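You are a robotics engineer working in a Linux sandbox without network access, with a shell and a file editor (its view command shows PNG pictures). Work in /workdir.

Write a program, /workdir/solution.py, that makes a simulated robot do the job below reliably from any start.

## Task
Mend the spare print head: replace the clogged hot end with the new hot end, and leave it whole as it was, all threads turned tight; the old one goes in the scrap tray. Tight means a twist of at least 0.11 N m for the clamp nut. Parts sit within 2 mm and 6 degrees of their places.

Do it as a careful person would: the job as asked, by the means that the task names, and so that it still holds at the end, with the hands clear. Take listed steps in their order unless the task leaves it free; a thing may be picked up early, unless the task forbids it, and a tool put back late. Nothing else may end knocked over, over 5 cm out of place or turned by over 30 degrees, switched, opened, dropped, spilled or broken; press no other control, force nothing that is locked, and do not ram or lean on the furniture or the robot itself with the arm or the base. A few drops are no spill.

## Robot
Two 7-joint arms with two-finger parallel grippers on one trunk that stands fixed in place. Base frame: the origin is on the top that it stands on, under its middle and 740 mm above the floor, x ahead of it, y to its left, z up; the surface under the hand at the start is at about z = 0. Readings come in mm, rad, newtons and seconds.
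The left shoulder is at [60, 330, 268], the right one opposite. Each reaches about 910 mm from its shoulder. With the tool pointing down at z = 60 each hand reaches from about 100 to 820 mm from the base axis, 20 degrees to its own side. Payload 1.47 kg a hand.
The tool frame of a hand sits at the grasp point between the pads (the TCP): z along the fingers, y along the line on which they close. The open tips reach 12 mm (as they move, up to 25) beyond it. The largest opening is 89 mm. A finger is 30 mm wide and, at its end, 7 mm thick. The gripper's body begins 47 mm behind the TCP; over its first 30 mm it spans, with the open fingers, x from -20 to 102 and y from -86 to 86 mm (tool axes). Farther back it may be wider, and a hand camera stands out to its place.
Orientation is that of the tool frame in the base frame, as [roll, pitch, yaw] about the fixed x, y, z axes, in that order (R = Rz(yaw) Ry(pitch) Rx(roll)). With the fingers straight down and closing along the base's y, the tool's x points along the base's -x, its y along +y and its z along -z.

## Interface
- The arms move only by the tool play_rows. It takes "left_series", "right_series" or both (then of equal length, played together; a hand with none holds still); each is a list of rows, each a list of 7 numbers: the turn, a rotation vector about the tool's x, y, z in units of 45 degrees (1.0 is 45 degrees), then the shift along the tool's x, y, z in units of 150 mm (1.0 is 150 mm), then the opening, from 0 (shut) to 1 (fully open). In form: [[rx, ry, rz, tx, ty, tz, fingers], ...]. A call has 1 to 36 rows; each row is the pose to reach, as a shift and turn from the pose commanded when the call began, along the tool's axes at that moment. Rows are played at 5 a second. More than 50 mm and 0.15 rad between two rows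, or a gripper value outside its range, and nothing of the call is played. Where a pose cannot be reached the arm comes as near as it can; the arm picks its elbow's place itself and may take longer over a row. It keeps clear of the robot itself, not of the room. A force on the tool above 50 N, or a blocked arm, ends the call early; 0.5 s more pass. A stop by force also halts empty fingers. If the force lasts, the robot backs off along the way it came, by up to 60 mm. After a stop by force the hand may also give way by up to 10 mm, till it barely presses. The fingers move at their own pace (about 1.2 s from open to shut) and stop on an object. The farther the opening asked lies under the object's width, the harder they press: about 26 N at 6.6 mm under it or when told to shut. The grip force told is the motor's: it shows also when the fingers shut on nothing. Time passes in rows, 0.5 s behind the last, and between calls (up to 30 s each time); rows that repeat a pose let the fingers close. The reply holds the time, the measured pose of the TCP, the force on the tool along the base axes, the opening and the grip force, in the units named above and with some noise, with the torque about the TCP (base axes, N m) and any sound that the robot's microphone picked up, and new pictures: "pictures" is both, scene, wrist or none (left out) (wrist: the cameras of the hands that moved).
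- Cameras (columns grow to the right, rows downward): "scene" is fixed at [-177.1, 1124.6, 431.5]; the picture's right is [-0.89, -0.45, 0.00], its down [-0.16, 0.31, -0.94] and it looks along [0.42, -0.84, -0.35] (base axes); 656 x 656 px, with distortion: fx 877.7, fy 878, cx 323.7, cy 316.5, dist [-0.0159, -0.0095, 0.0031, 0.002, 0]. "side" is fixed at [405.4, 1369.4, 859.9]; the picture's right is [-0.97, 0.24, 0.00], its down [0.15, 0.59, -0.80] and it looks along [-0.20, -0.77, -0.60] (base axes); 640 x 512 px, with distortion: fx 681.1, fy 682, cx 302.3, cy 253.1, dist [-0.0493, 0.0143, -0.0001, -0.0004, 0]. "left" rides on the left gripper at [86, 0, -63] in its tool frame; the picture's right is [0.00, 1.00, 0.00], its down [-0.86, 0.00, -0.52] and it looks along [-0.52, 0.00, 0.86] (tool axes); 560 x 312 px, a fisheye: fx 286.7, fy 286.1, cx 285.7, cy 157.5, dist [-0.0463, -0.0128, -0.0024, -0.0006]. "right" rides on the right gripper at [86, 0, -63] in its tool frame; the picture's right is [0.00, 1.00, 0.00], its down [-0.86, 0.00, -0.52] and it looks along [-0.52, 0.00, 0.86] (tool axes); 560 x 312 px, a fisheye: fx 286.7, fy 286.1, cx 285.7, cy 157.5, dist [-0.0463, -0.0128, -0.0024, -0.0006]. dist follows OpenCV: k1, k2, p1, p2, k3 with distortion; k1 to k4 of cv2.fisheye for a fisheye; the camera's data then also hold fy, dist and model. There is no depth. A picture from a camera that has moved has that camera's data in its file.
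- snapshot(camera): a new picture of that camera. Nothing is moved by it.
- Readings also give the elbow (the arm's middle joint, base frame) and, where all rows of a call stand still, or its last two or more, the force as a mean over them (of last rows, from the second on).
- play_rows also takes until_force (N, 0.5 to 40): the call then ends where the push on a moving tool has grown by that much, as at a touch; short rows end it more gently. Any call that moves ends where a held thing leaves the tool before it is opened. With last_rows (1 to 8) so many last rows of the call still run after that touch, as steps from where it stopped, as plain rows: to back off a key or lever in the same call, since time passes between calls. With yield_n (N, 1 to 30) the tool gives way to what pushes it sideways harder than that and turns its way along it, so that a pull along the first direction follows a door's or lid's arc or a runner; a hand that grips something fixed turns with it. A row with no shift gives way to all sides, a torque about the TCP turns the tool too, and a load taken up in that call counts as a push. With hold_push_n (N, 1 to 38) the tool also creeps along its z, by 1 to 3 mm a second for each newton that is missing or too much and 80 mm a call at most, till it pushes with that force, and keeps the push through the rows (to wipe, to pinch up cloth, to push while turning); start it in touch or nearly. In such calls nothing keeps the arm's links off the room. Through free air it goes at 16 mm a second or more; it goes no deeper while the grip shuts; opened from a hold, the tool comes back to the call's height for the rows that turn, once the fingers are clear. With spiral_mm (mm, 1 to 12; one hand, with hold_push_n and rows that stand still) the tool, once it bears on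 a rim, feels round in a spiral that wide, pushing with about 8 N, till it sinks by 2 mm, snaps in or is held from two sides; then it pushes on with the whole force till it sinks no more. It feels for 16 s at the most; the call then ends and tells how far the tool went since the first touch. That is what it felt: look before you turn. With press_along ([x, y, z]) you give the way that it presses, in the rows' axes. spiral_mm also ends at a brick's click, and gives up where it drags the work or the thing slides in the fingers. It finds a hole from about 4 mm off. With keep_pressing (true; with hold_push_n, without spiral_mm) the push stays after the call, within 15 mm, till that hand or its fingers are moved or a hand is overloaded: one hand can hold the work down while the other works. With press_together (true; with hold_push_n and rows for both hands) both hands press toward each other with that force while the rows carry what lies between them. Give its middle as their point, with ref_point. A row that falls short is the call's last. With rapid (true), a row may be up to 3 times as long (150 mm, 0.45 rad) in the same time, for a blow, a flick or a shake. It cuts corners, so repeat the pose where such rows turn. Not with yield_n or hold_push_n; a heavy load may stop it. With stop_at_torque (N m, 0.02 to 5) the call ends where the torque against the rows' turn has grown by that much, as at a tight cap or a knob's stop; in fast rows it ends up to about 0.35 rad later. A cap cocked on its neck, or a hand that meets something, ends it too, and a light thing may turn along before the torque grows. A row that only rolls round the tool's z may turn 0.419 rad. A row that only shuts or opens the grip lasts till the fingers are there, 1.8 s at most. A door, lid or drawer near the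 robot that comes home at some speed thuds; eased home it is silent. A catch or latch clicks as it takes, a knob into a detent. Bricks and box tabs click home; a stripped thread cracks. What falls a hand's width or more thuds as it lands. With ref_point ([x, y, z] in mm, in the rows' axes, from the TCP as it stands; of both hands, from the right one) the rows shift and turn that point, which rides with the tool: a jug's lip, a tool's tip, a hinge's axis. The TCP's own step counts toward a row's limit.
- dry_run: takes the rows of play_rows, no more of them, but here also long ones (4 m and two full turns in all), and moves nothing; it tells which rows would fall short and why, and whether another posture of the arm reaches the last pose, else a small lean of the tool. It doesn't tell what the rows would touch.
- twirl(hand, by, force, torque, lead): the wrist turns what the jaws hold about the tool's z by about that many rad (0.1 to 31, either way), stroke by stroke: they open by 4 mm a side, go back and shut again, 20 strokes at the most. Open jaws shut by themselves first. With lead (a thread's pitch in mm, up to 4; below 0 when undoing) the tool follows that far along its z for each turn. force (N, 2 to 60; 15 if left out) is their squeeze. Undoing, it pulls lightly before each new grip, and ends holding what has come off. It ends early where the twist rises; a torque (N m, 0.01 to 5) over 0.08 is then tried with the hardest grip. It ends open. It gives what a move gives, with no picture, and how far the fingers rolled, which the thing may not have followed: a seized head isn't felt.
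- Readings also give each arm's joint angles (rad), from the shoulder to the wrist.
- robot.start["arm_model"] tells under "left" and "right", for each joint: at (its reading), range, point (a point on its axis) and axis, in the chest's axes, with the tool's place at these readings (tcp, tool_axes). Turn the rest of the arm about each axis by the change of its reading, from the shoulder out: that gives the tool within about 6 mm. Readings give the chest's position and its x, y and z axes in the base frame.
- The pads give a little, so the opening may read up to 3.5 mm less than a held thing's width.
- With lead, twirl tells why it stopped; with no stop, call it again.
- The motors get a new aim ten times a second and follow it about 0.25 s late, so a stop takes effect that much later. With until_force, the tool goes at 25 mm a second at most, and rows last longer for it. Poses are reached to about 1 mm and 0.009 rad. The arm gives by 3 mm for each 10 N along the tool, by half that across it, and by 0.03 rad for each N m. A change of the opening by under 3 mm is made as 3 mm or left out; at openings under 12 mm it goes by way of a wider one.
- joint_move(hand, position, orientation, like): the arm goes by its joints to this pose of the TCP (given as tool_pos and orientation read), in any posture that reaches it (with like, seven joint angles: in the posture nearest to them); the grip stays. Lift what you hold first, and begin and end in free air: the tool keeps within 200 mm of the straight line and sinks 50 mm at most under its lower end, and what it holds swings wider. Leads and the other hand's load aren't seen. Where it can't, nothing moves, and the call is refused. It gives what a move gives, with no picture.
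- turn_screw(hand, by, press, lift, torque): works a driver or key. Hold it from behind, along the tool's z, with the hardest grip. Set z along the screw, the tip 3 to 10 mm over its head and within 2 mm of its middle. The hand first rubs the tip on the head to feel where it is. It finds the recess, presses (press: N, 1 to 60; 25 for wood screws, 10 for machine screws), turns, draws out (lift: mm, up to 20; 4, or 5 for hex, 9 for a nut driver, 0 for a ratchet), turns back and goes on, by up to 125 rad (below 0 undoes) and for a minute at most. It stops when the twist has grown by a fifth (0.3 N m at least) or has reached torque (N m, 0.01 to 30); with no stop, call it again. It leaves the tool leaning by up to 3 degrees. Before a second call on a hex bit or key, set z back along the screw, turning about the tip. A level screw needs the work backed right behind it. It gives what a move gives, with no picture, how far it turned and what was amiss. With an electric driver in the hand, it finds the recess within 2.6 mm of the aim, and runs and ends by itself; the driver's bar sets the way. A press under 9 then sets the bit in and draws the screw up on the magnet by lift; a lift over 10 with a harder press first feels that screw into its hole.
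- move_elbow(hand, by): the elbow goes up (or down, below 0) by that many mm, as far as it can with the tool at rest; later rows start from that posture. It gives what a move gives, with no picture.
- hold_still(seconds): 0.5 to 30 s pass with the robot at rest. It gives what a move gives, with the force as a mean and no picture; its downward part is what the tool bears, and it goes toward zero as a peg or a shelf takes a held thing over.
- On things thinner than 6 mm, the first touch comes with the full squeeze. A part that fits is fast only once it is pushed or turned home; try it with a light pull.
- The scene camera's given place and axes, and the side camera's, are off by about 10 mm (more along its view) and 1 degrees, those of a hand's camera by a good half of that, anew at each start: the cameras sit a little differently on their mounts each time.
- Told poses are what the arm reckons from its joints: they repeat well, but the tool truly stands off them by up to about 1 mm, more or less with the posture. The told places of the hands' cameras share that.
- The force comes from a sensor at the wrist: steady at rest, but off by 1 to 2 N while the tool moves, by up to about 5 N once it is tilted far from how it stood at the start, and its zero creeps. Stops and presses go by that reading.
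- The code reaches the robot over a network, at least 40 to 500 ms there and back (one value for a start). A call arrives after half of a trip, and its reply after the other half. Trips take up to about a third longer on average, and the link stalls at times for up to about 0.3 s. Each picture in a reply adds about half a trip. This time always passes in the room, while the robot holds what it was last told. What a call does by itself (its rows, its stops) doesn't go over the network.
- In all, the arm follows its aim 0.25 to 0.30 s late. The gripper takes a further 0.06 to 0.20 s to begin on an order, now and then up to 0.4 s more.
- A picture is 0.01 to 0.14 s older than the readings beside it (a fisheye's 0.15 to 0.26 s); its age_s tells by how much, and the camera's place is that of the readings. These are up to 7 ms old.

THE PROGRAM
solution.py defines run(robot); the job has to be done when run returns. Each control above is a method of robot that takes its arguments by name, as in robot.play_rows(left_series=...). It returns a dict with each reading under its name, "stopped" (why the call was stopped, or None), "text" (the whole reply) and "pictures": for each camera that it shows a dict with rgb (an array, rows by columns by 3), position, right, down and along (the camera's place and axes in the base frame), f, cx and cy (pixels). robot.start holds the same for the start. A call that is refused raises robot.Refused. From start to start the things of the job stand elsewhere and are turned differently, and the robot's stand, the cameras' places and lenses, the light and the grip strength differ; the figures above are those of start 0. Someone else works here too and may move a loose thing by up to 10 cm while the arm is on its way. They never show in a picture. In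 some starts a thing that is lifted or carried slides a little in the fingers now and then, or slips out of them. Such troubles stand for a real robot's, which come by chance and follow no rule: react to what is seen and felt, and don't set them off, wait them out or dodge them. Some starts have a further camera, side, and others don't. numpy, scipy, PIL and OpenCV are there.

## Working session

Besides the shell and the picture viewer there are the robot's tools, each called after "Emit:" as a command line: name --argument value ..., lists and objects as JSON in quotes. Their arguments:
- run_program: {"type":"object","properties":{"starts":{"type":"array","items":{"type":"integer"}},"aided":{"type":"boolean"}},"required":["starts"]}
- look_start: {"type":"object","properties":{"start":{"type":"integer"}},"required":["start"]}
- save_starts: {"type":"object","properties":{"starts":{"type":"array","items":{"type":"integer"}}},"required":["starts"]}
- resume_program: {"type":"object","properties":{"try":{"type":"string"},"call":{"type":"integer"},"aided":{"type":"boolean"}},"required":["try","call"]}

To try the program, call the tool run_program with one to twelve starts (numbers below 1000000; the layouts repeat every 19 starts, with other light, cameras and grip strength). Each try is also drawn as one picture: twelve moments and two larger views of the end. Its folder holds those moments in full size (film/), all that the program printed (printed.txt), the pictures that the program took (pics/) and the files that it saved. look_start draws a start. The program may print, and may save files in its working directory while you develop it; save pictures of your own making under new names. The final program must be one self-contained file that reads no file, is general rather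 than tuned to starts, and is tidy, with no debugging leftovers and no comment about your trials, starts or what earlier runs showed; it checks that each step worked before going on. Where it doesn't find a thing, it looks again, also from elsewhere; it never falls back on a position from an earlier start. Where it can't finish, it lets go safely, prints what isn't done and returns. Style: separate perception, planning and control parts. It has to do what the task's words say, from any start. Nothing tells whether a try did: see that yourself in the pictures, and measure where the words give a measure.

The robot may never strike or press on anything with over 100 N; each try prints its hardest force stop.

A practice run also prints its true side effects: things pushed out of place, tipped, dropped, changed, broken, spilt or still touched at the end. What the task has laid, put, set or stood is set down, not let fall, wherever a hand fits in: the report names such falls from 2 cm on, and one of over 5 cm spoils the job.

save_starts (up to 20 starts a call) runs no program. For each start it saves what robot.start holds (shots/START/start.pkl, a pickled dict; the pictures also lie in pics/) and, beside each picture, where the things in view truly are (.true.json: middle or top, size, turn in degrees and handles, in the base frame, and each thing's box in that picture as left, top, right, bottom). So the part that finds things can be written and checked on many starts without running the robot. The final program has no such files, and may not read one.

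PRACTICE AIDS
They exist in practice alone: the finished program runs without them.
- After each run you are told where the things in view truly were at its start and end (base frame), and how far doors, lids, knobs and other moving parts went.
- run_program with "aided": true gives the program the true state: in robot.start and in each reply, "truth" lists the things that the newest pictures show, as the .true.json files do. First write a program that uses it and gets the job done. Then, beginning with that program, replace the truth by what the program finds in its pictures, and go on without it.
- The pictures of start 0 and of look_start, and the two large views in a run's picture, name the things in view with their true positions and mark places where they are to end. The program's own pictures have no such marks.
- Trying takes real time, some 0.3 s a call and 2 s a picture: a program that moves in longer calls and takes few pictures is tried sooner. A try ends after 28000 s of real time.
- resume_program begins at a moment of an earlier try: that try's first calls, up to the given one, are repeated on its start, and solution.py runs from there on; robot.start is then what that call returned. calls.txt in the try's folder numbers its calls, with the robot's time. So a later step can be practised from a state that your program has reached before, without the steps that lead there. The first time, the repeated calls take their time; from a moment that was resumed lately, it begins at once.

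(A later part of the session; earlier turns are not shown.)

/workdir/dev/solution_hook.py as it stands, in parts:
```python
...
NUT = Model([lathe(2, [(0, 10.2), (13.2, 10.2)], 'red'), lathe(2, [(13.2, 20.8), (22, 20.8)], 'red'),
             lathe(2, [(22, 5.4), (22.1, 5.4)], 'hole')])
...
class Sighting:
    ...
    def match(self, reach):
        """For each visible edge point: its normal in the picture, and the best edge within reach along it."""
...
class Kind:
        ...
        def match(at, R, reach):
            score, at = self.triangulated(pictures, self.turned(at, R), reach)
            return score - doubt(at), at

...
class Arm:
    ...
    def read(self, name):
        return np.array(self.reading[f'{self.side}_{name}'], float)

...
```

Emit:
run_program --starts '[221,222,223,224,225,226,227,228,229,230,231,232]' --aided true

```text
start 221: the program ran to its end; ended at 1638 s after 858 calls; force stops 0; side effects: none; picture: runs/035_start221/film.png
truly, at the start (base frame, mm): new hot end middle [18.0, 179.0, 11.0], turned 64.0 degrees; fan shroud middle [228.0, 370.0, 50.0], turned -90.0 degrees; clamp nut middle [253.0, 356.0, 70.0], turned -90.0 degrees; clogged hot end middle [209.0, 370.0, 44.0], turned -90.0 degrees; scrap top [230.0, 570.0, 4.0], turned -87.0 degrees; ball bearing middle [290.0, -14.0, 16.0], turned -90.0 degrees; ball bearing middle [289.0, -48.0, 15.0], turned 0.0 degrees; leaflet middle [479.0, -280.0, 133.0], turned -90.0 degrees; ball bearing middle [289.0, -88.0, 15.0], turned 0.0 degrees; ball bearing middle [289.0, -128.0, 15.0], turned 0.0 degrees; scrap tray middle [230.0, 570.0, 13.0], turned -87.0 degrees
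truly, at the end (base frame, mm): new hot end middle [210.0, 370.0, 44.0], turned -90.0 degrees; fan shroud middle [228.0, 370.0, 50.0], turned -90.0 degrees; clamp nut middle [253.0, 356.0, 70.0], turned 169.0 degrees; clogged hot end middle [231.0, 569.0, 15.0], turned 3.0 degrees; scrap top [230.0, 570.0, 4.0], turned -87.0 degrees; leaflet middle [442.0, 419.0, 133.0], turned -79.0 degrees; leaflet middle [479.0, -280.0, 133.0], turned -90.0 degrees; scrap tray middle [230.0, 570.0, 13.0], turned -87.0 degrees; ball bearing middle [290.0, -14.0, 16.0], turned -90.0 degrees; axle pin middle [141.0, -30.0, 7.0], turned -170.0 degrees; ball bearing middle [289.0, -48.0, 15.0], turned 0.0 degrees; ball bearing middle [289.0, -88.0, 15.0], turned 0.0 degrees; axle pin middle [141.0, -90.0, 7.0], turned -175.0 degrees
calls 858 pics 94 real 1734 cpu 285 MB 367

start 222: the program ran to its end; ended at 874 s after 445 calls; force stops 0; side effects: none; picture: runs/035_start222/film.png
truly, at the start (base frame, mm): new hot end middle [274.0, 343.0, 11.0], turned 47.0 degrees; fan shroud middle [228.0, 270.0, 50.0], turned -90.0 degrees; clamp nut middle [253.0, 256.0, 70.0], turned -90.0 degrees; clogged hot end middle [209.0, 270.0, 44.0], turned -90.0 degrees; scrap top [230.0, 470.0, 4.0], turned -87.0 degrees; leaflet middle [467.0, 298.0, 133.0], turned -81.0 degrees; ball bearing middle [290.0, -114.0, 16.0], turned -90.0 degrees; scrap tray middle [230.0, 470.0, 13.0], turned -87.0 degrees; ball bearing middle [289.0, -148.0, 15.0], turned 0.0 degrees; ball bearing middle [289.0, -188.0, 15.0], turned 0.0 degrees; ball bearing middle [289.0, -228.0, 15.0], turned 0.0 degrees
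truly, at the end (base frame, mm): new hot end middle [209.0, 270.0, 44.0], turned -90.0 degrees; fan shroud middle [228.0, 270.0, 50.0], turned -90.0 degrees; clamp nut middle [253.0, 256.0, 70.0], turned 88.0 degrees; clogged hot end middle [229.0, 469.0, 15.0], turned 3.0 degrees; scrap top [230.0, 470.0, 4.0], turned -87.0 degrees; leaflet middle [467.0, 298.0, 133.0], turned -81.0 degrees; scrap tray middle [230.0, 470.0, 13.0], turned -87.0 degrees; ball bearing middle [290.0, -114.0, 16.0], turned -90.0 degrees; platter middle [260.0, -580.0, 11.0], turned -90.0 degrees
calls 445 pics 43 real 1118 cpu 81 MB 358

start 223: the program ran to its end; ended at 1025 s after 460 calls; force stops 0; side effects: none; picture: runs/035_start223/film.png
truly, at the start (base frame, mm): new hot end middle [141.0, 140.0, 11.0], turned -3.0 degrees; fan shroud middle [228.0, 270.0, 50.0], turned -90.0 degrees; clamp nut middle [253.0, 256.0, 70.0], turned -90.0 degrees; clogged hot end middle [209.0, 270.0, 44.0], turned -90.0 degrees; scrap top [230.0, 470.0, 4.0], turned -87.0 degrees; leaflet middle [447.0, 289.0, 133.0], turned -76.0 degrees; ball bearing middle [290.0, -114.0, 16.0], turned -90.0 degrees; ball bearing middle [289.0, -148.0, 15.0], turned 0.0 degrees; scrap tray middle [230.0, 470.0, 13.0], turned -87.0 degrees; ball bearing middle [289.0, -188.0, 15.0], turned 0.0 degrees; ball bearing middle [289.0, -228.0, 15.0], turned 0.0 degrees
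truly, at the end (base frame, mm): new hot end middle [209.0, 270.0, 44.0], turned -90.0 degrees; fan shroud middle [228.0, 270.0, 50.0], turned -90.0 degrees; clamp nut middle [253.0, 256.0, 70.0], turned -42.0 degrees; clogged hot end middle [232.0, 471.0, 15.0], turned -177.0 degrees; scrap top [230.0, 470.0, 4.0], turned -87.0 degrees; leaflet middle [447.0, 289.0, 133.0], turned -76.0 degrees; scrap tray middle [230.0, 470.0, 13.0], turned -87.0 degrees; ball bearing middle [290.0, -114.0, 16.0], turned -90.0 degrees; axle pin middle [141.0, -130.0, 7.0], turned -170.0 degrees; ball bearing middle [289.0, -148.0, 15.0], turned 0.0 degrees; platter middle [260.0, -580.0, 11.0], turned -90.0 degrees; axle pin middle [141.0, -190.0, 7.0], turned -175.0 degrees; ball bearing middle [289.0, -188.0, 15.0], turned 0.0 degrees
calls 460 pics 46 real 1217 cpu 81 MB 363

start 224: the program ran to its end; ended at 986 s after 490 calls; force stops 0; side effects: none; picture: runs/035_start224/film.png
truly, at the start (base frame, mm): new hot end middle [237.0, 64.0, 11.0], turned -5.0 degrees; fan shroud middle [122.0, 80.0, 50.0], turned 90.0 degrees; clamp nut middle [97.0, 94.0, 70.0], turned 90.0 degrees; clogged hot end middle [141.0, 80.0, 44.0], turned 90.0 degrees; scrap top [120.0, -120.0, 4.0], turned 93.0 degrees; axle pin middle [209.0, 480.0, 7.0], turned 10.0 degrees; axle pin middle [209.0, 540.0, 7.0], turned 5.0 degrees; axle pin middle [208.0, 600.0, 7.0], turned 0.0 degrees
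truly, at the end (base frame, mm): new hot end middle [140.0, 80.0, 44.0], turned 90.0 degrees; fan shroud middle [122.0, 80.0, 50.0], turned 90.0 degrees; clamp nut middle [97.0, 94.0, 70.0], turned -4.0 degrees; clogged hot end middle [120.0, -120.0, 15.0], turned -147.0 degrees; scrap top [120.0, -120.0, 4.0], turned 93.0 degrees; scrap tray middle [120.0, -120.0, 13.0], turned 93.0 degrees; leaflet middle [-164.0, 58.0, 133.0], turned 90.0 degrees
calls 490 pics 48 real 1207 cpu 91 MB 316

start 225: the program ran to its end; ended at 886 s after 451 calls; force stops 0; side effects: none; picture: runs/035_start225/film.png
truly, at the start (base frame, mm): new hot end middle [286.0, 204.0, 11.0], turned -33.0 degrees; fan shroud middle [228.0, 320.0, 50.0], turned -90.0 degrees; clamp nut middle [253.0, 306.0, 70.0], turned -90.0 degrees; clogged hot end middle [209.0, 320.0, 44.0], turned -90.0 degrees; scrap top [230.0, 520.0, 4.0], turned -87.0 degrees; ball bearing middle [290.0, -64.0, 16.0], turned -90.0 degrees; ball bearing middle [289.0, -98.0, 15.0], turned 0.0 degrees; scrap tray middle [230.0, 520.0, 13.0], turned -87.0 degrees; ball bearing middle [289.0, -138.0, 15.0], turned 0.0 degrees; leaflet middle [500.0, 389.0, 133.0], turned -92.0 degrees; ball bearing middle [289.0, -178.0, 15.0], turned 0.0 degrees; axle pin middle [141.0, -80.0, 7.0], turned -170.0 degrees
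truly, at the end (base frame, mm): new hot end middle [209.0, 320.0, 44.0], turned -90.0 degrees; fan shroud middle [228.0, 320.0, 50.0], turned -90.0 degrees; clamp nut middle [253.0, 306.0, 70.0], turned 104.0 degrees; clogged hot end middle [229.0, 519.0, 15.0], turned 3.0 degrees; scrap top [230.0, 520.0, 4.0], turned -87.0 degrees; leaflet middle [500.0, 389.0, 133.0], turned -92.0 degrees; scrap tray middle [230.0, 520.0, 13.0], turned -87.0 degrees; ball bearing middle [290.0, -64.0, 16.0], turned -90.0 degrees; platter middle [260.0, -530.0, 11.0], turned -90.0 degrees; ball bearing middle [289.0, -98.0, 15.0], turned 0.0 degrees; axle pin middle [141.0, -80.0, 7.0], turned -170.0 degrees
calls 451 pics 43 real 1122 cpu 74 MB 347

start 226: the program ran to its end; ended at 871 s after 459 calls; force stops 0; side effects: none; picture: runs/035_start226/film.png
truly, at the start (base frame, mm): new hot end middle [157.0, 155.0, 11.0], turned -115.0 degrees; fan shroud middle [228.0, 270.0, 50.0], turned -90.0 degrees; clamp nut middle [253.0, 256.0, 70.0], turned -90.0 degrees; clogged hot end middle [209.0, 270.0, 44.0], turned -90.0 degrees; scrap top [230.0, 470.0, 4.0], turned -87.0 degrees; leaflet middle [453.0, 266.0, 133.0], turned -74.0 degrees; scrap tray middle [230.0, 470.0, 13.0], turned -87.0 degrees; ball bearing middle [290.0, -114.0, 16.0], turned -90.0 degrees; ball bearing middle [289.0, -148.0, 15.0], turned 0.0 degrees; ball bearing middle [289.0, -188.0, 15.0], turned 0.0 degrees; ball bearing middle [289.0, -228.0, 15.0], turned 0.0 degrees
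truly, at the end (base frame, mm): new hot end middle [210.0, 270.0, 44.0], turned -90.0 degrees; fan shroud middle [228.0, 270.0, 50.0], turned -90.0 degrees; clamp nut middle [253.0, 256.0, 70.0], turned -81.0 degrees; clogged hot end middle [229.0, 470.0, 15.0], turned 3.0 degrees; scrap top [230.0, 470.0, 4.0], turned -87.0 degrees; leaflet middle [453.0, 266.0, 133.0], turned -74.0 degrees; scrap tray middle [230.0, 470.0, 13.0], turned -87.0 degrees; ball bearing middle [290.0, -114.0, 16.0], turned -90.0 degrees; leaflet middle [479.0, -380.0, 133.0], turned -90.0 degrees; ball bearing middle [289.0, -148.0, 15.0], turned 0.0 degrees; axle pin middle [141.0, -130.0, 7.0], turned -170.0 degrees; platter middle [260.0, -580.0, 11.0], turned -90.0 degrees; ball bearing middle [289.0, -188.0, 15.0], turned 0.0 degrees; turntable base middle [210.0, -380.0, 30.0], turned -90.0 degrees
calls 459 pics 43 real 1120 cpu 83 MB 365

start 227: the program ran to its end; ended at 939 s after 441 calls; force stops 0; side effects: none; picture: runs/035_start227/film.png
truly, at the start (base frame, mm): new hot end middle [220.0, 137.0, 11.0], turned -67.0 degrees; fan shroud middle [122.0, 80.0, 50.0], turned 90.0 degrees; clamp nut middle [97.0, 94.0, 70.0], turned 90.0 degrees; clogged hot end middle [141.0, 80.0, 44.0], turned 90.0 degrees; scrap top [120.0, -120.0, 4.0], turned 93.0 degrees; axle pin middle [209.0, 480.0, 7.0], turned 10.0 degrees; axle pin middle [209.0, 540.0, 7.0], turned 5.0 degrees; axle pin middle [208.0, 600.0, 7.0], turned 0.0 degrees; ball bearing middle [60.0, 464.0, 16.0], turned 90.0 degrees; ball bearing middle [61.0, 498.0, 15.0], turned 180.0 degrees
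truly, at the end (base frame, mm): new hot end middle [140.0, 80.0, 44.0], turned 90.0 degrees; fan shroud middle [122.0, 80.0, 50.0], turned 90.0 degrees; clamp nut middle [97.0, 94.0, 70.0], turned -29.0 degrees; clogged hot end middle [120.0, -121.0, 15.0], turned -147.0 degrees; scrap top [120.0, -120.0, 4.0], turned 93.0 degrees; scrap tray middle [120.0, -120.0, 13.0], turned 93.0 degrees; leaflet middle [-155.0, 3.0, 133.0], turned 90.0 degrees
calls 441 pics 42 real 1133 cpu 76 MB 305

start 228: the program ran to its end; ended at 941 s after 469 calls; force stops 0; side effects: none; picture: runs/035_start228/film.png
truly, at the start (base frame, mm): new hot end middle [319.0, 323.0, 11.0], turned 154.0 degrees; fan shroud middle [228.0, 370.0, 50.0], turned -90.0 degrees; clamp nut middle [253.0, 356.0, 70.0], turned -90.0 degrees; clogged hot end middle [209.0, 370.0, 44.0], turned -90.0 degrees; scrap top [230.0, 570.0, 4.0], turned -87.0 degrees; ball bearing middle [290.0, -14.0, 16.0], turned -90.0 degrees; ball bearing middle [289.0, -48.0, 15.0], turned 0.0 degrees; leaflet middle [479.0, -280.0, 133.0], turned -90.0 degrees; ball bearing middle [289.0, -88.0, 15.0], turned 0.0 degrees; ball bearing middle [289.0, -128.0, 15.0], turned 0.0 degrees; scrap tray middle [230.0, 570.0, 13.0], turned -87.0 degrees; leaflet middle [497.0, 333.0, 133.0], turned -93.0 degrees
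truly, at the end (base frame, mm): new hot end middle [209.0, 370.0, 44.0], turned -90.0 degrees; fan shroud middle [228.0, 370.0, 50.0], turned -90.0 degrees; clamp nut middle [253.0, 356.0, 70.0], turned 38.0 degrees; clogged hot end middle [227.0, 571.0, 15.0], turned 3.0 degrees; scrap top [230.0, 570.0, 4.0], turned -87.0 degrees; leaflet middle [497.0, 333.0, 133.0], turned -93.0 degrees; scrap tray middle [230.0, 570.0, 13.0], turned -87.0 degrees; ball bearing middle [290.0, -14.0, 16.0], turned -90.0 degrees; platter middle [260.0, -480.0, 11.0], turned -90.0 degrees; leaflet middle [479.0, -280.0, 133.0], turned -90.0 degrees; ball bearing middle [289.0, -48.0, 15.0], turned 0.0 degrees; axle pin middle [141.0, -30.0, 7.0], turned -170.0 degrees
calls 469 pics 46 real 1169 cpu 79 MB 354

start 229: the program ran to its end; ended at 1091 s after 556 calls; force stops 0; side effects: none; picture: runs/035_start229/film.png
truly, at the start (base frame, mm): new hot end middle [196.0, 146.0, 11.0], turned 154.0 degrees; fan shroud middle [228.0, 370.0, 50.0], turned -90.0 degrees; clamp nut middle [253.0, 356.0, 70.0], turned -90.0 degrees; clogged hot end middle [209.0, 370.0, 44.0], turned -90.0 degrees; scrap top [230.0, 570.0, 4.0], turned -87.0 degrees; ball bearing middle [290.0, -14.0, 16.0], turned -90.0 degrees; ball bearing middle [289.0, -48.0, 15.0], turned 0.0 degrees; ball bearing middle [289.0, -88.0, 15.0], turned 0.0 degrees; ball bearing middle [289.0, -128.0, 15.0], turned 0.0 degrees; axle pin middle [141.0, -30.0, 7.0], turned -170.0 degrees; scrap tray middle [230.0, 570.0, 13.0], turned -87.0 degrees; leaflet middle [479.0, -280.0, 133.0], turned -90.0 degrees; axle pin middle [141.0, -90.0, 7.0], turned -175.0 degrees; leaflet middle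 [448.0, 431.0, 133.0], turned -101.0 degrees
truly, at the end (base frame, mm): new hot end middle [209.0, 370.0, 44.0], turned -90.0 degrees; fan shroud middle [228.0, 370.0, 50.0], turned -90.0 degrees; clamp nut middle [253.0, 356.0, 70.0], turned 67.0 degrees; clogged hot end middle [232.0, 570.0, 15.0], turned 3.0 degrees; scrap top [230.0, 570.0, 4.0], turned -87.0 degrees; leaflet middle [448.0, 431.0, 133.0], turned -101.0 degrees; scrap tray middle [230.0, 570.0, 13.0], turned -87.0 degrees; ball bearing middle [290.0, -14.0, 16.0], turned -90.0 degrees; ball bearing middle [289.0, -48.0, 15.0], turned 0.0 degrees; platter middle [260.0, -480.0, 11.0], turned -90.0 degrees
calls 556 pics 61 real 1261 cpu 95 MB 368

start 230: the program ran to its end; ended at 935 s after 495 calls; force stops 0; side effects: none; picture: runs/035_start230/film.png
truly, at the start (base frame, mm): new hot end middle [362.0, -245.0, 11.0], turned 88.0 degrees; fan shroud middle [112.0, -143.0, 50.0], turned -45.0 degrees; clamp nut middle [139.0, -135.0, 70.0], turned -45.0 degrees; clogged hot end middle [99.0, -156.0, 44.0], turned -45.0 degrees; scrap top [2.0, -187.0, 4.0], turned -92.0 degrees; leaflet middle [353.0, -9.0, 133.0], turned -46.0 degrees; axle pin middle [376.0, -529.0, 7.0], turned -130.0 degrees; axle pin middle [333.0, -487.0, 7.0], turned -125.0 degrees; axle pin middle [418.0, -572.0, 7.0], turned -135.0 degrees; ball bearing middle [479.0, -423.0, 15.0], turned 45.0 degrees; ball bearing middle [451.0, -395.0, 15.0], turned 45.0 degrees; ball bearing middle [507.0, -452.0, 15.0], turned 45.0 degrees; ball bearing middle [427.0, -371.0, 16.0], turned -45.0 degrees; turntable base middle [558.0, -615.0, 30.0], turned -45.0 degrees; leaflet middle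 [749.0, -425.0, 133.0], turned -45.0 degrees
truly, at the end (base frame, mm): new hot end middle [98.0, -156.0, 44.0], turned -45.0 degrees; fan shroud middle [112.0, -142.0, 50.0], turned -45.0 degrees; clamp nut middle [139.0, -135.0, 70.0], turned 4.0 degrees; clogged hot end middle [2.0, -187.0, 15.0], turned -2.0 degrees; scrap top [2.0, -187.0, 4.0], turned -92.0 degrees; leaflet middle [353.0, -9.0, 133.0], turned -46.0 degrees; scrap tray middle [2.0, -187.0, 13.0], turned -92.0 degrees; ball bearing middle [427.0, -371.0, 16.0], turned -45.0 degrees; ball bearing middle [451.0, -395.0, 15.0], turned 45.0 degrees; axle pin middle [333.0, -487.0, 7.0], turned -125.0 degrees
calls 495 pics 42 real 1178 cpu 92 MB 369

start 231: the program ran to its end; ended at 1009 s after 540 calls; force stops 0; side effects: none; picture: runs/035_start231/film.png
truly, at the start (base frame, mm): new hot end middle [305.0, 193.0, 11.0], turned -97.0 degrees; fan shroud middle [228.0, 370.0, 50.0], turned -90.0 degrees; clamp nut middle [253.0, 356.0, 70.0], turned -90.0 degrees; clogged hot end middle [209.0, 370.0, 44.0], turned -90.0 degrees; scrap top [230.0, 570.0, 4.0], turned -87.0 degrees; ball bearing middle [290.0, -14.0, 16.0], turned -90.0 degrees; ball bearing middle [289.0, -48.0, 15.0], turned 0.0 degrees; ball bearing middle [289.0, -88.0, 15.0], turned 0.0 degrees; ball bearing middle [289.0, -128.0, 15.0], turned 0.0 degrees; axle pin middle [141.0, -30.0, 7.0], turned -170.0 degrees; leaflet middle [479.0, -280.0, 133.0], turned -90.0 degrees; scrap tray middle [230.0, 570.0, 13.0], turned -87.0 degrees; axle pin middle [141.0, -90.0, 7.0], turned -175.0 degrees; axle pin middle [142.0, -150.0, 7.0], turned -180.0 degrees; leaflet middle [491.0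, 418.0, 133.0], turned -92.0 degrees
truly, at the end (base frame, mm): new hot end middle [209.0, 370.0, 44.0], turned 90.0 degrees; fan shroud middle [228.0, 370.0, 50.0], turned -90.0 degrees; clamp nut middle [253.0, 356.0, 70.0], turned 79.0 degrees; clogged hot end middle [226.0, 569.0, 15.0], turned 3.0 degrees; scrap top [230.0, 570.0, 4.0], turned -87.0 degrees; leaflet middle [491.0, 418.0, 133.0], turned -92.0 degrees; scrap tray middle [230.0, 570.0, 13.0], turned -87.0 degrees; ball bearing middle [290.0, -14.0, 16.0], turned -90.0 degrees; platter middle [260.0, -480.0, 11.0], turned -90.0 degrees; leaflet middle [479.0, -280.0, 133.0], turned -90.0 degrees; ball bearing middle [289.0, -48.0, 15.0], turned 0.0 degrees; axle pin middle [141.0, -30.0, 7.0], turned -170.0 degrees
calls 540 pics 62 real 1229 cpu 96 MB 356

start 232: the program ran to its end; ended at 910 s after 456 calls; force stops 0; side effects: none; picture: runs/035_start232/film.png
truly, at the start (base frame, mm): new hot end middle [235.0, 264.0, 11.0], turned 48.0 degrees; fan shroud middle [228.0, 370.0, 50.0], turned -90.0 degrees; clamp nut middle [253.0, 356.0, 70.0], turned -90.0 degrees; clogged hot end middle [209.0, 370.0, 44.0], turned -90.0 degrees; scrap top [230.0, 570.0, 4.0], turned -87.0 degrees; ball bearing middle [290.0, -14.0, 16.0], turned -90.0 degrees; ball bearing middle [289.0, -48.0, 15.0], turned 0.0 degrees; ball bearing middle [289.0, -88.0, 15.0], turned 0.0 degrees; ball bearing middle [289.0, -128.0, 15.0], turned 0.0 degrees; leaflet middle [479.0, -280.0, 133.0], turned -90.0 degrees; scrap tray middle [230.0, 570.0, 13.0], turned -87.0 degrees; leaflet middle [413.0, 430.0, 133.0], turned -85.0 degrees; axle pin middle [141.0, -30.0, 7.0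], turned -170.0 degrees; axle pin middle [141.0, -90.0, 7.0], turned -175.0 degrees
truly, at the end (base frame, mm): new hot end middle [209.0, 370.0, 44.0], turned -90.0 degrees; fan shroud middle [228.0, 370.0, 50.0], turned -90.0 degrees; clamp nut middle [253.0, 356.0, 70.0], turned 78.0 degrees; clogged hot end middle [234.0, 570.0, 15.0], turned 3.0 degrees; scrap top [230.0, 570.0, 4.0], turned -87.0 degrees; leaflet middle [413.0, 430.0, 133.0], turned -85.0 degrees; scrap tray middle [230.0, 570.0, 13.0], turned -87.0 degrees; ball bearing middle [290.0, -14.0, 16.0], turned -90.0 degrees; ball bearing middle [289.0, -48.0, 15.0], turned 0.0 degrees; leaflet middle [479.0, -280.0, 133.0], turned -90.0 degrees; platter middle [260.0, -480.0, 11.0], turned -90.0 degrees; axle pin middle [141.0, -30.0, 7.0], turned -170.0 degrees
calls 456 pics 43 real 1124 cpu 78 MB 363
```

```bash
cd /workdir && python3 - <<'E'
import glob,re
for d in sorted(glob.glob('/workdir/runs/035*/log.txt')):
    L=open(d).read().split('\n'); out=[]; g=None
    for l in L:
        m=re.match(r'\s*stroke \(.*\) (\S+) (\S+)( \S+)? -> (\w+) NUT \[(.*)\] grip (\d+)',l)
        if m:
            y=m.group(5).strip('()').split(',')[0]
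            out.append({'0.07':'r','0.13':'c','0.44':'f'}[m.group(2)]+('!' if m.group(4)=='True' else '')+y.replace('.0','')); g=m.group(6)
    i=[k for k,o in enumerate(out) if '!' in o][0]
    print(d.split('/')[-2][-3:],'grip',g,'n',i,' '.join(out[i:]), 'CRACK' if any('crack' in l for l in L) else '')
E
python3 dev/sum.py 035 | cut -c1-260
```

```text
221 grip 23 n 13 r!-167 c!-173 f-178 f-180 f179 c!176 f175 f173 f172 c!172 f171 f170 f169 
222 grip 28 n 13 r!126 c!122 f103 f101 f98 c!98 f96 f95 f93 c!93 f91 f90 f88 
223 grip 28 n 13 r!-6 c!-20 f-27 f-29 f-31 c!-31 f-33 f-35 f-37 c!-37 f-39 f-40 f-42 
224 grip 28 n 13 r!43 c!40 f16 f14 f11 c!11 f8 f6 f2 c!2 f0 f-2 f-4 
225 grip 28 n 13 r!149 c!145 f123 f120 f119 c!115 f112 f111 f109 c!109 f107 f106 f104 
226 grip 28 n 14 r!-46 c!-57 f-68 f-70 f-73 c!-73 f-75 f-76 f-78 c!-78 f-79 f-80 f-81 
227 grip 28 n 13 r!12 c!8 f-13 f-15 f-18 c!-18 f-20 f-22 f-24 c!-24 f-26 f-28 f-29 
228 grip 28 n 13 r!76 c!69 f52 f50 f48 c!48 f46 f44 f42 c!42 f41 f40 f38 
229 grip 28 n 13 r!108 c!102 f84 f81 f78 c!78 f76 f74 f72 c!72 f71 f69 f67 
230 grip 28 n 13 r!50 c!44 f23 f20 f17 c!17 f14 f12 f10 c!10 f8 f6 f4 
231 grip 23 n 13 r!121 c!116 f98 f95 f93 c!93 f90 f87 f85 c!85 f84 f81 f79 
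232 grip 24 n 13 r!111 c!106 f91 f89 f87 c!87 f85 f84 f82 c!82 f81 f79 f78 
221 low9 u6.40 uinf 14:change_hands  169:travel!Slipped('the fan shroud slipped out of the f 172:search fan_shroud 186:home_in(fan_shroud)F 190:search fan_shroud 221:search fan_shroud 253:search fan_shroud 336:travel!Slipped('the new hot end slipped out of the
222 low6 u6.53 uinf 14:change_hands  236:slide i[[-0.09,0.1,0.06,-0.0,-0.39,0.16],pic32] i[[-0.25,0.1,0.03,0.16,0.28,0.27],pic37] i[[-0.03,-0.03,-0.43,0.17,-0.1,0.0],pic42]
223 low6 u2.93 uinf 15:change_hands  i[[0.0,-0.15,-0.69,0.0,-0.81,0.09],pic32] i[[0.04,0.04,0.68,0.0,0.38,-0.03],pic35] i[[0.61,-0.15,0.57,0.19,-0.43,-0.07],pic40] i[[-0.03,0.06,-0.08,-0.67,-0.21,0.0],pic45]
224 low6 u5.45 u6.01 16:change_hands  210:pick!Slipped('the new hot end slipped out of the  224:search new_end i[[-0.12,-0.12,-0.74,0.0,-1.12,0.21],pic37] i[[0.01,-0.17,0.11,-0.15,0.23,0.13],pic42] i[[-0.02,0.03,-0.06,-0.61,-0.44,0.0],pic47]
225 low6 u4.05 uinf 13:change_hands  235:slide i[[-0.08,-0.18,-0.62,-0.0,-0.98,-0.16],pic32] i[[0.89,-0.17,0.59,-0.18,-0.88,-0.02],pic37] i[[-0.01,-0.05,0.36,0.7,-0.22,-0.0],pic42]
226 low6 u2.94 uinf 15:change_hands  i[[-0.09,-0.22,-0.69,0.0,-1.1,-0.11],pic32] 271:slide i[[0.94,-0.47,0.98,-0.6,-0.96,0.19],pic37] i[[0.0,-0.01,0.37,0.29,-0.29,-0.0],pic42]
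227 low6 u1.50 u3.65 17:change_hands  i[[0.03,0.06,0.58,-0.0,0.07,0.21],pic31] i[[0.37,-0.09,0.22,-0.08,-0.69,0.08],pic36] i[[0.01,0.01,0.05,-0.72,0.17,-0.0],pic41]
228 low6 u9.45 uinf 15:change_hands  i[[0.08,-0.14,0.07,-0.0,0.2,-0.08],pic32] i[[-0.05,-0.11,-0.23,0.0,-0.82,-0.16],pic35] 286:slide i[[0.36,0.06,0.24,-0.21,-0.53,0.1],pic40] i[[-0.0,-0.03,0.12,0.42,0.06,-0.0],pic45]
229 low6 u3.59 uinf 13:change_hands  224:travel!Slipped('the new hot end slipped out of the  227:search new_end i[[0.09,-0.0,0.56,0.0,0.59,-0.1],pic38] i[[0.05,0.06,0.73,0.0,0.29,0.04],pic41] i[[0.09,0.09,0.82,0.0,0.05,-0.06],pic44] i[[-0.01,0.04,0.72,0.0,0.04
230 low6 uinf u5.05 19:change_hands  241:slide i[[-0.05,0.12,-0.43,-0.0,-0.62,-0.17],pic31] i[[0.42,0.41,0.37,0.68,-0.5,-0.22],pic36] i[[-0.03,-0.01,-0.23,0.22,-0.1,0.0],pic41]
231 low7 u1.84 uinf 14:change_hands  172:set_down(fan_shroud)F 217:pick!Slipped('the new hot end slipped out of the  232:search new_end 270:slide i[[0.06,0.26,0.31,0.0,-0.02,0.11],pic39] i[[0.11,0.22,0.72,-0.0,0.4,0.08],pic42] i[[0.12,0.03,0.86,-0.0,0.2,-0.05]
232 low6 u5.80 uinf 14:change_hands  236:slide i[[0.04,0.18,0.83,-0.0,0.34,-0.05],pic32] i[[0.89,0.31,0.3,0.47,-1.55,-0.21],pic37] i[[0.03,-0.05,0.18,0.37,0.08,-0.0],pic42]
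```

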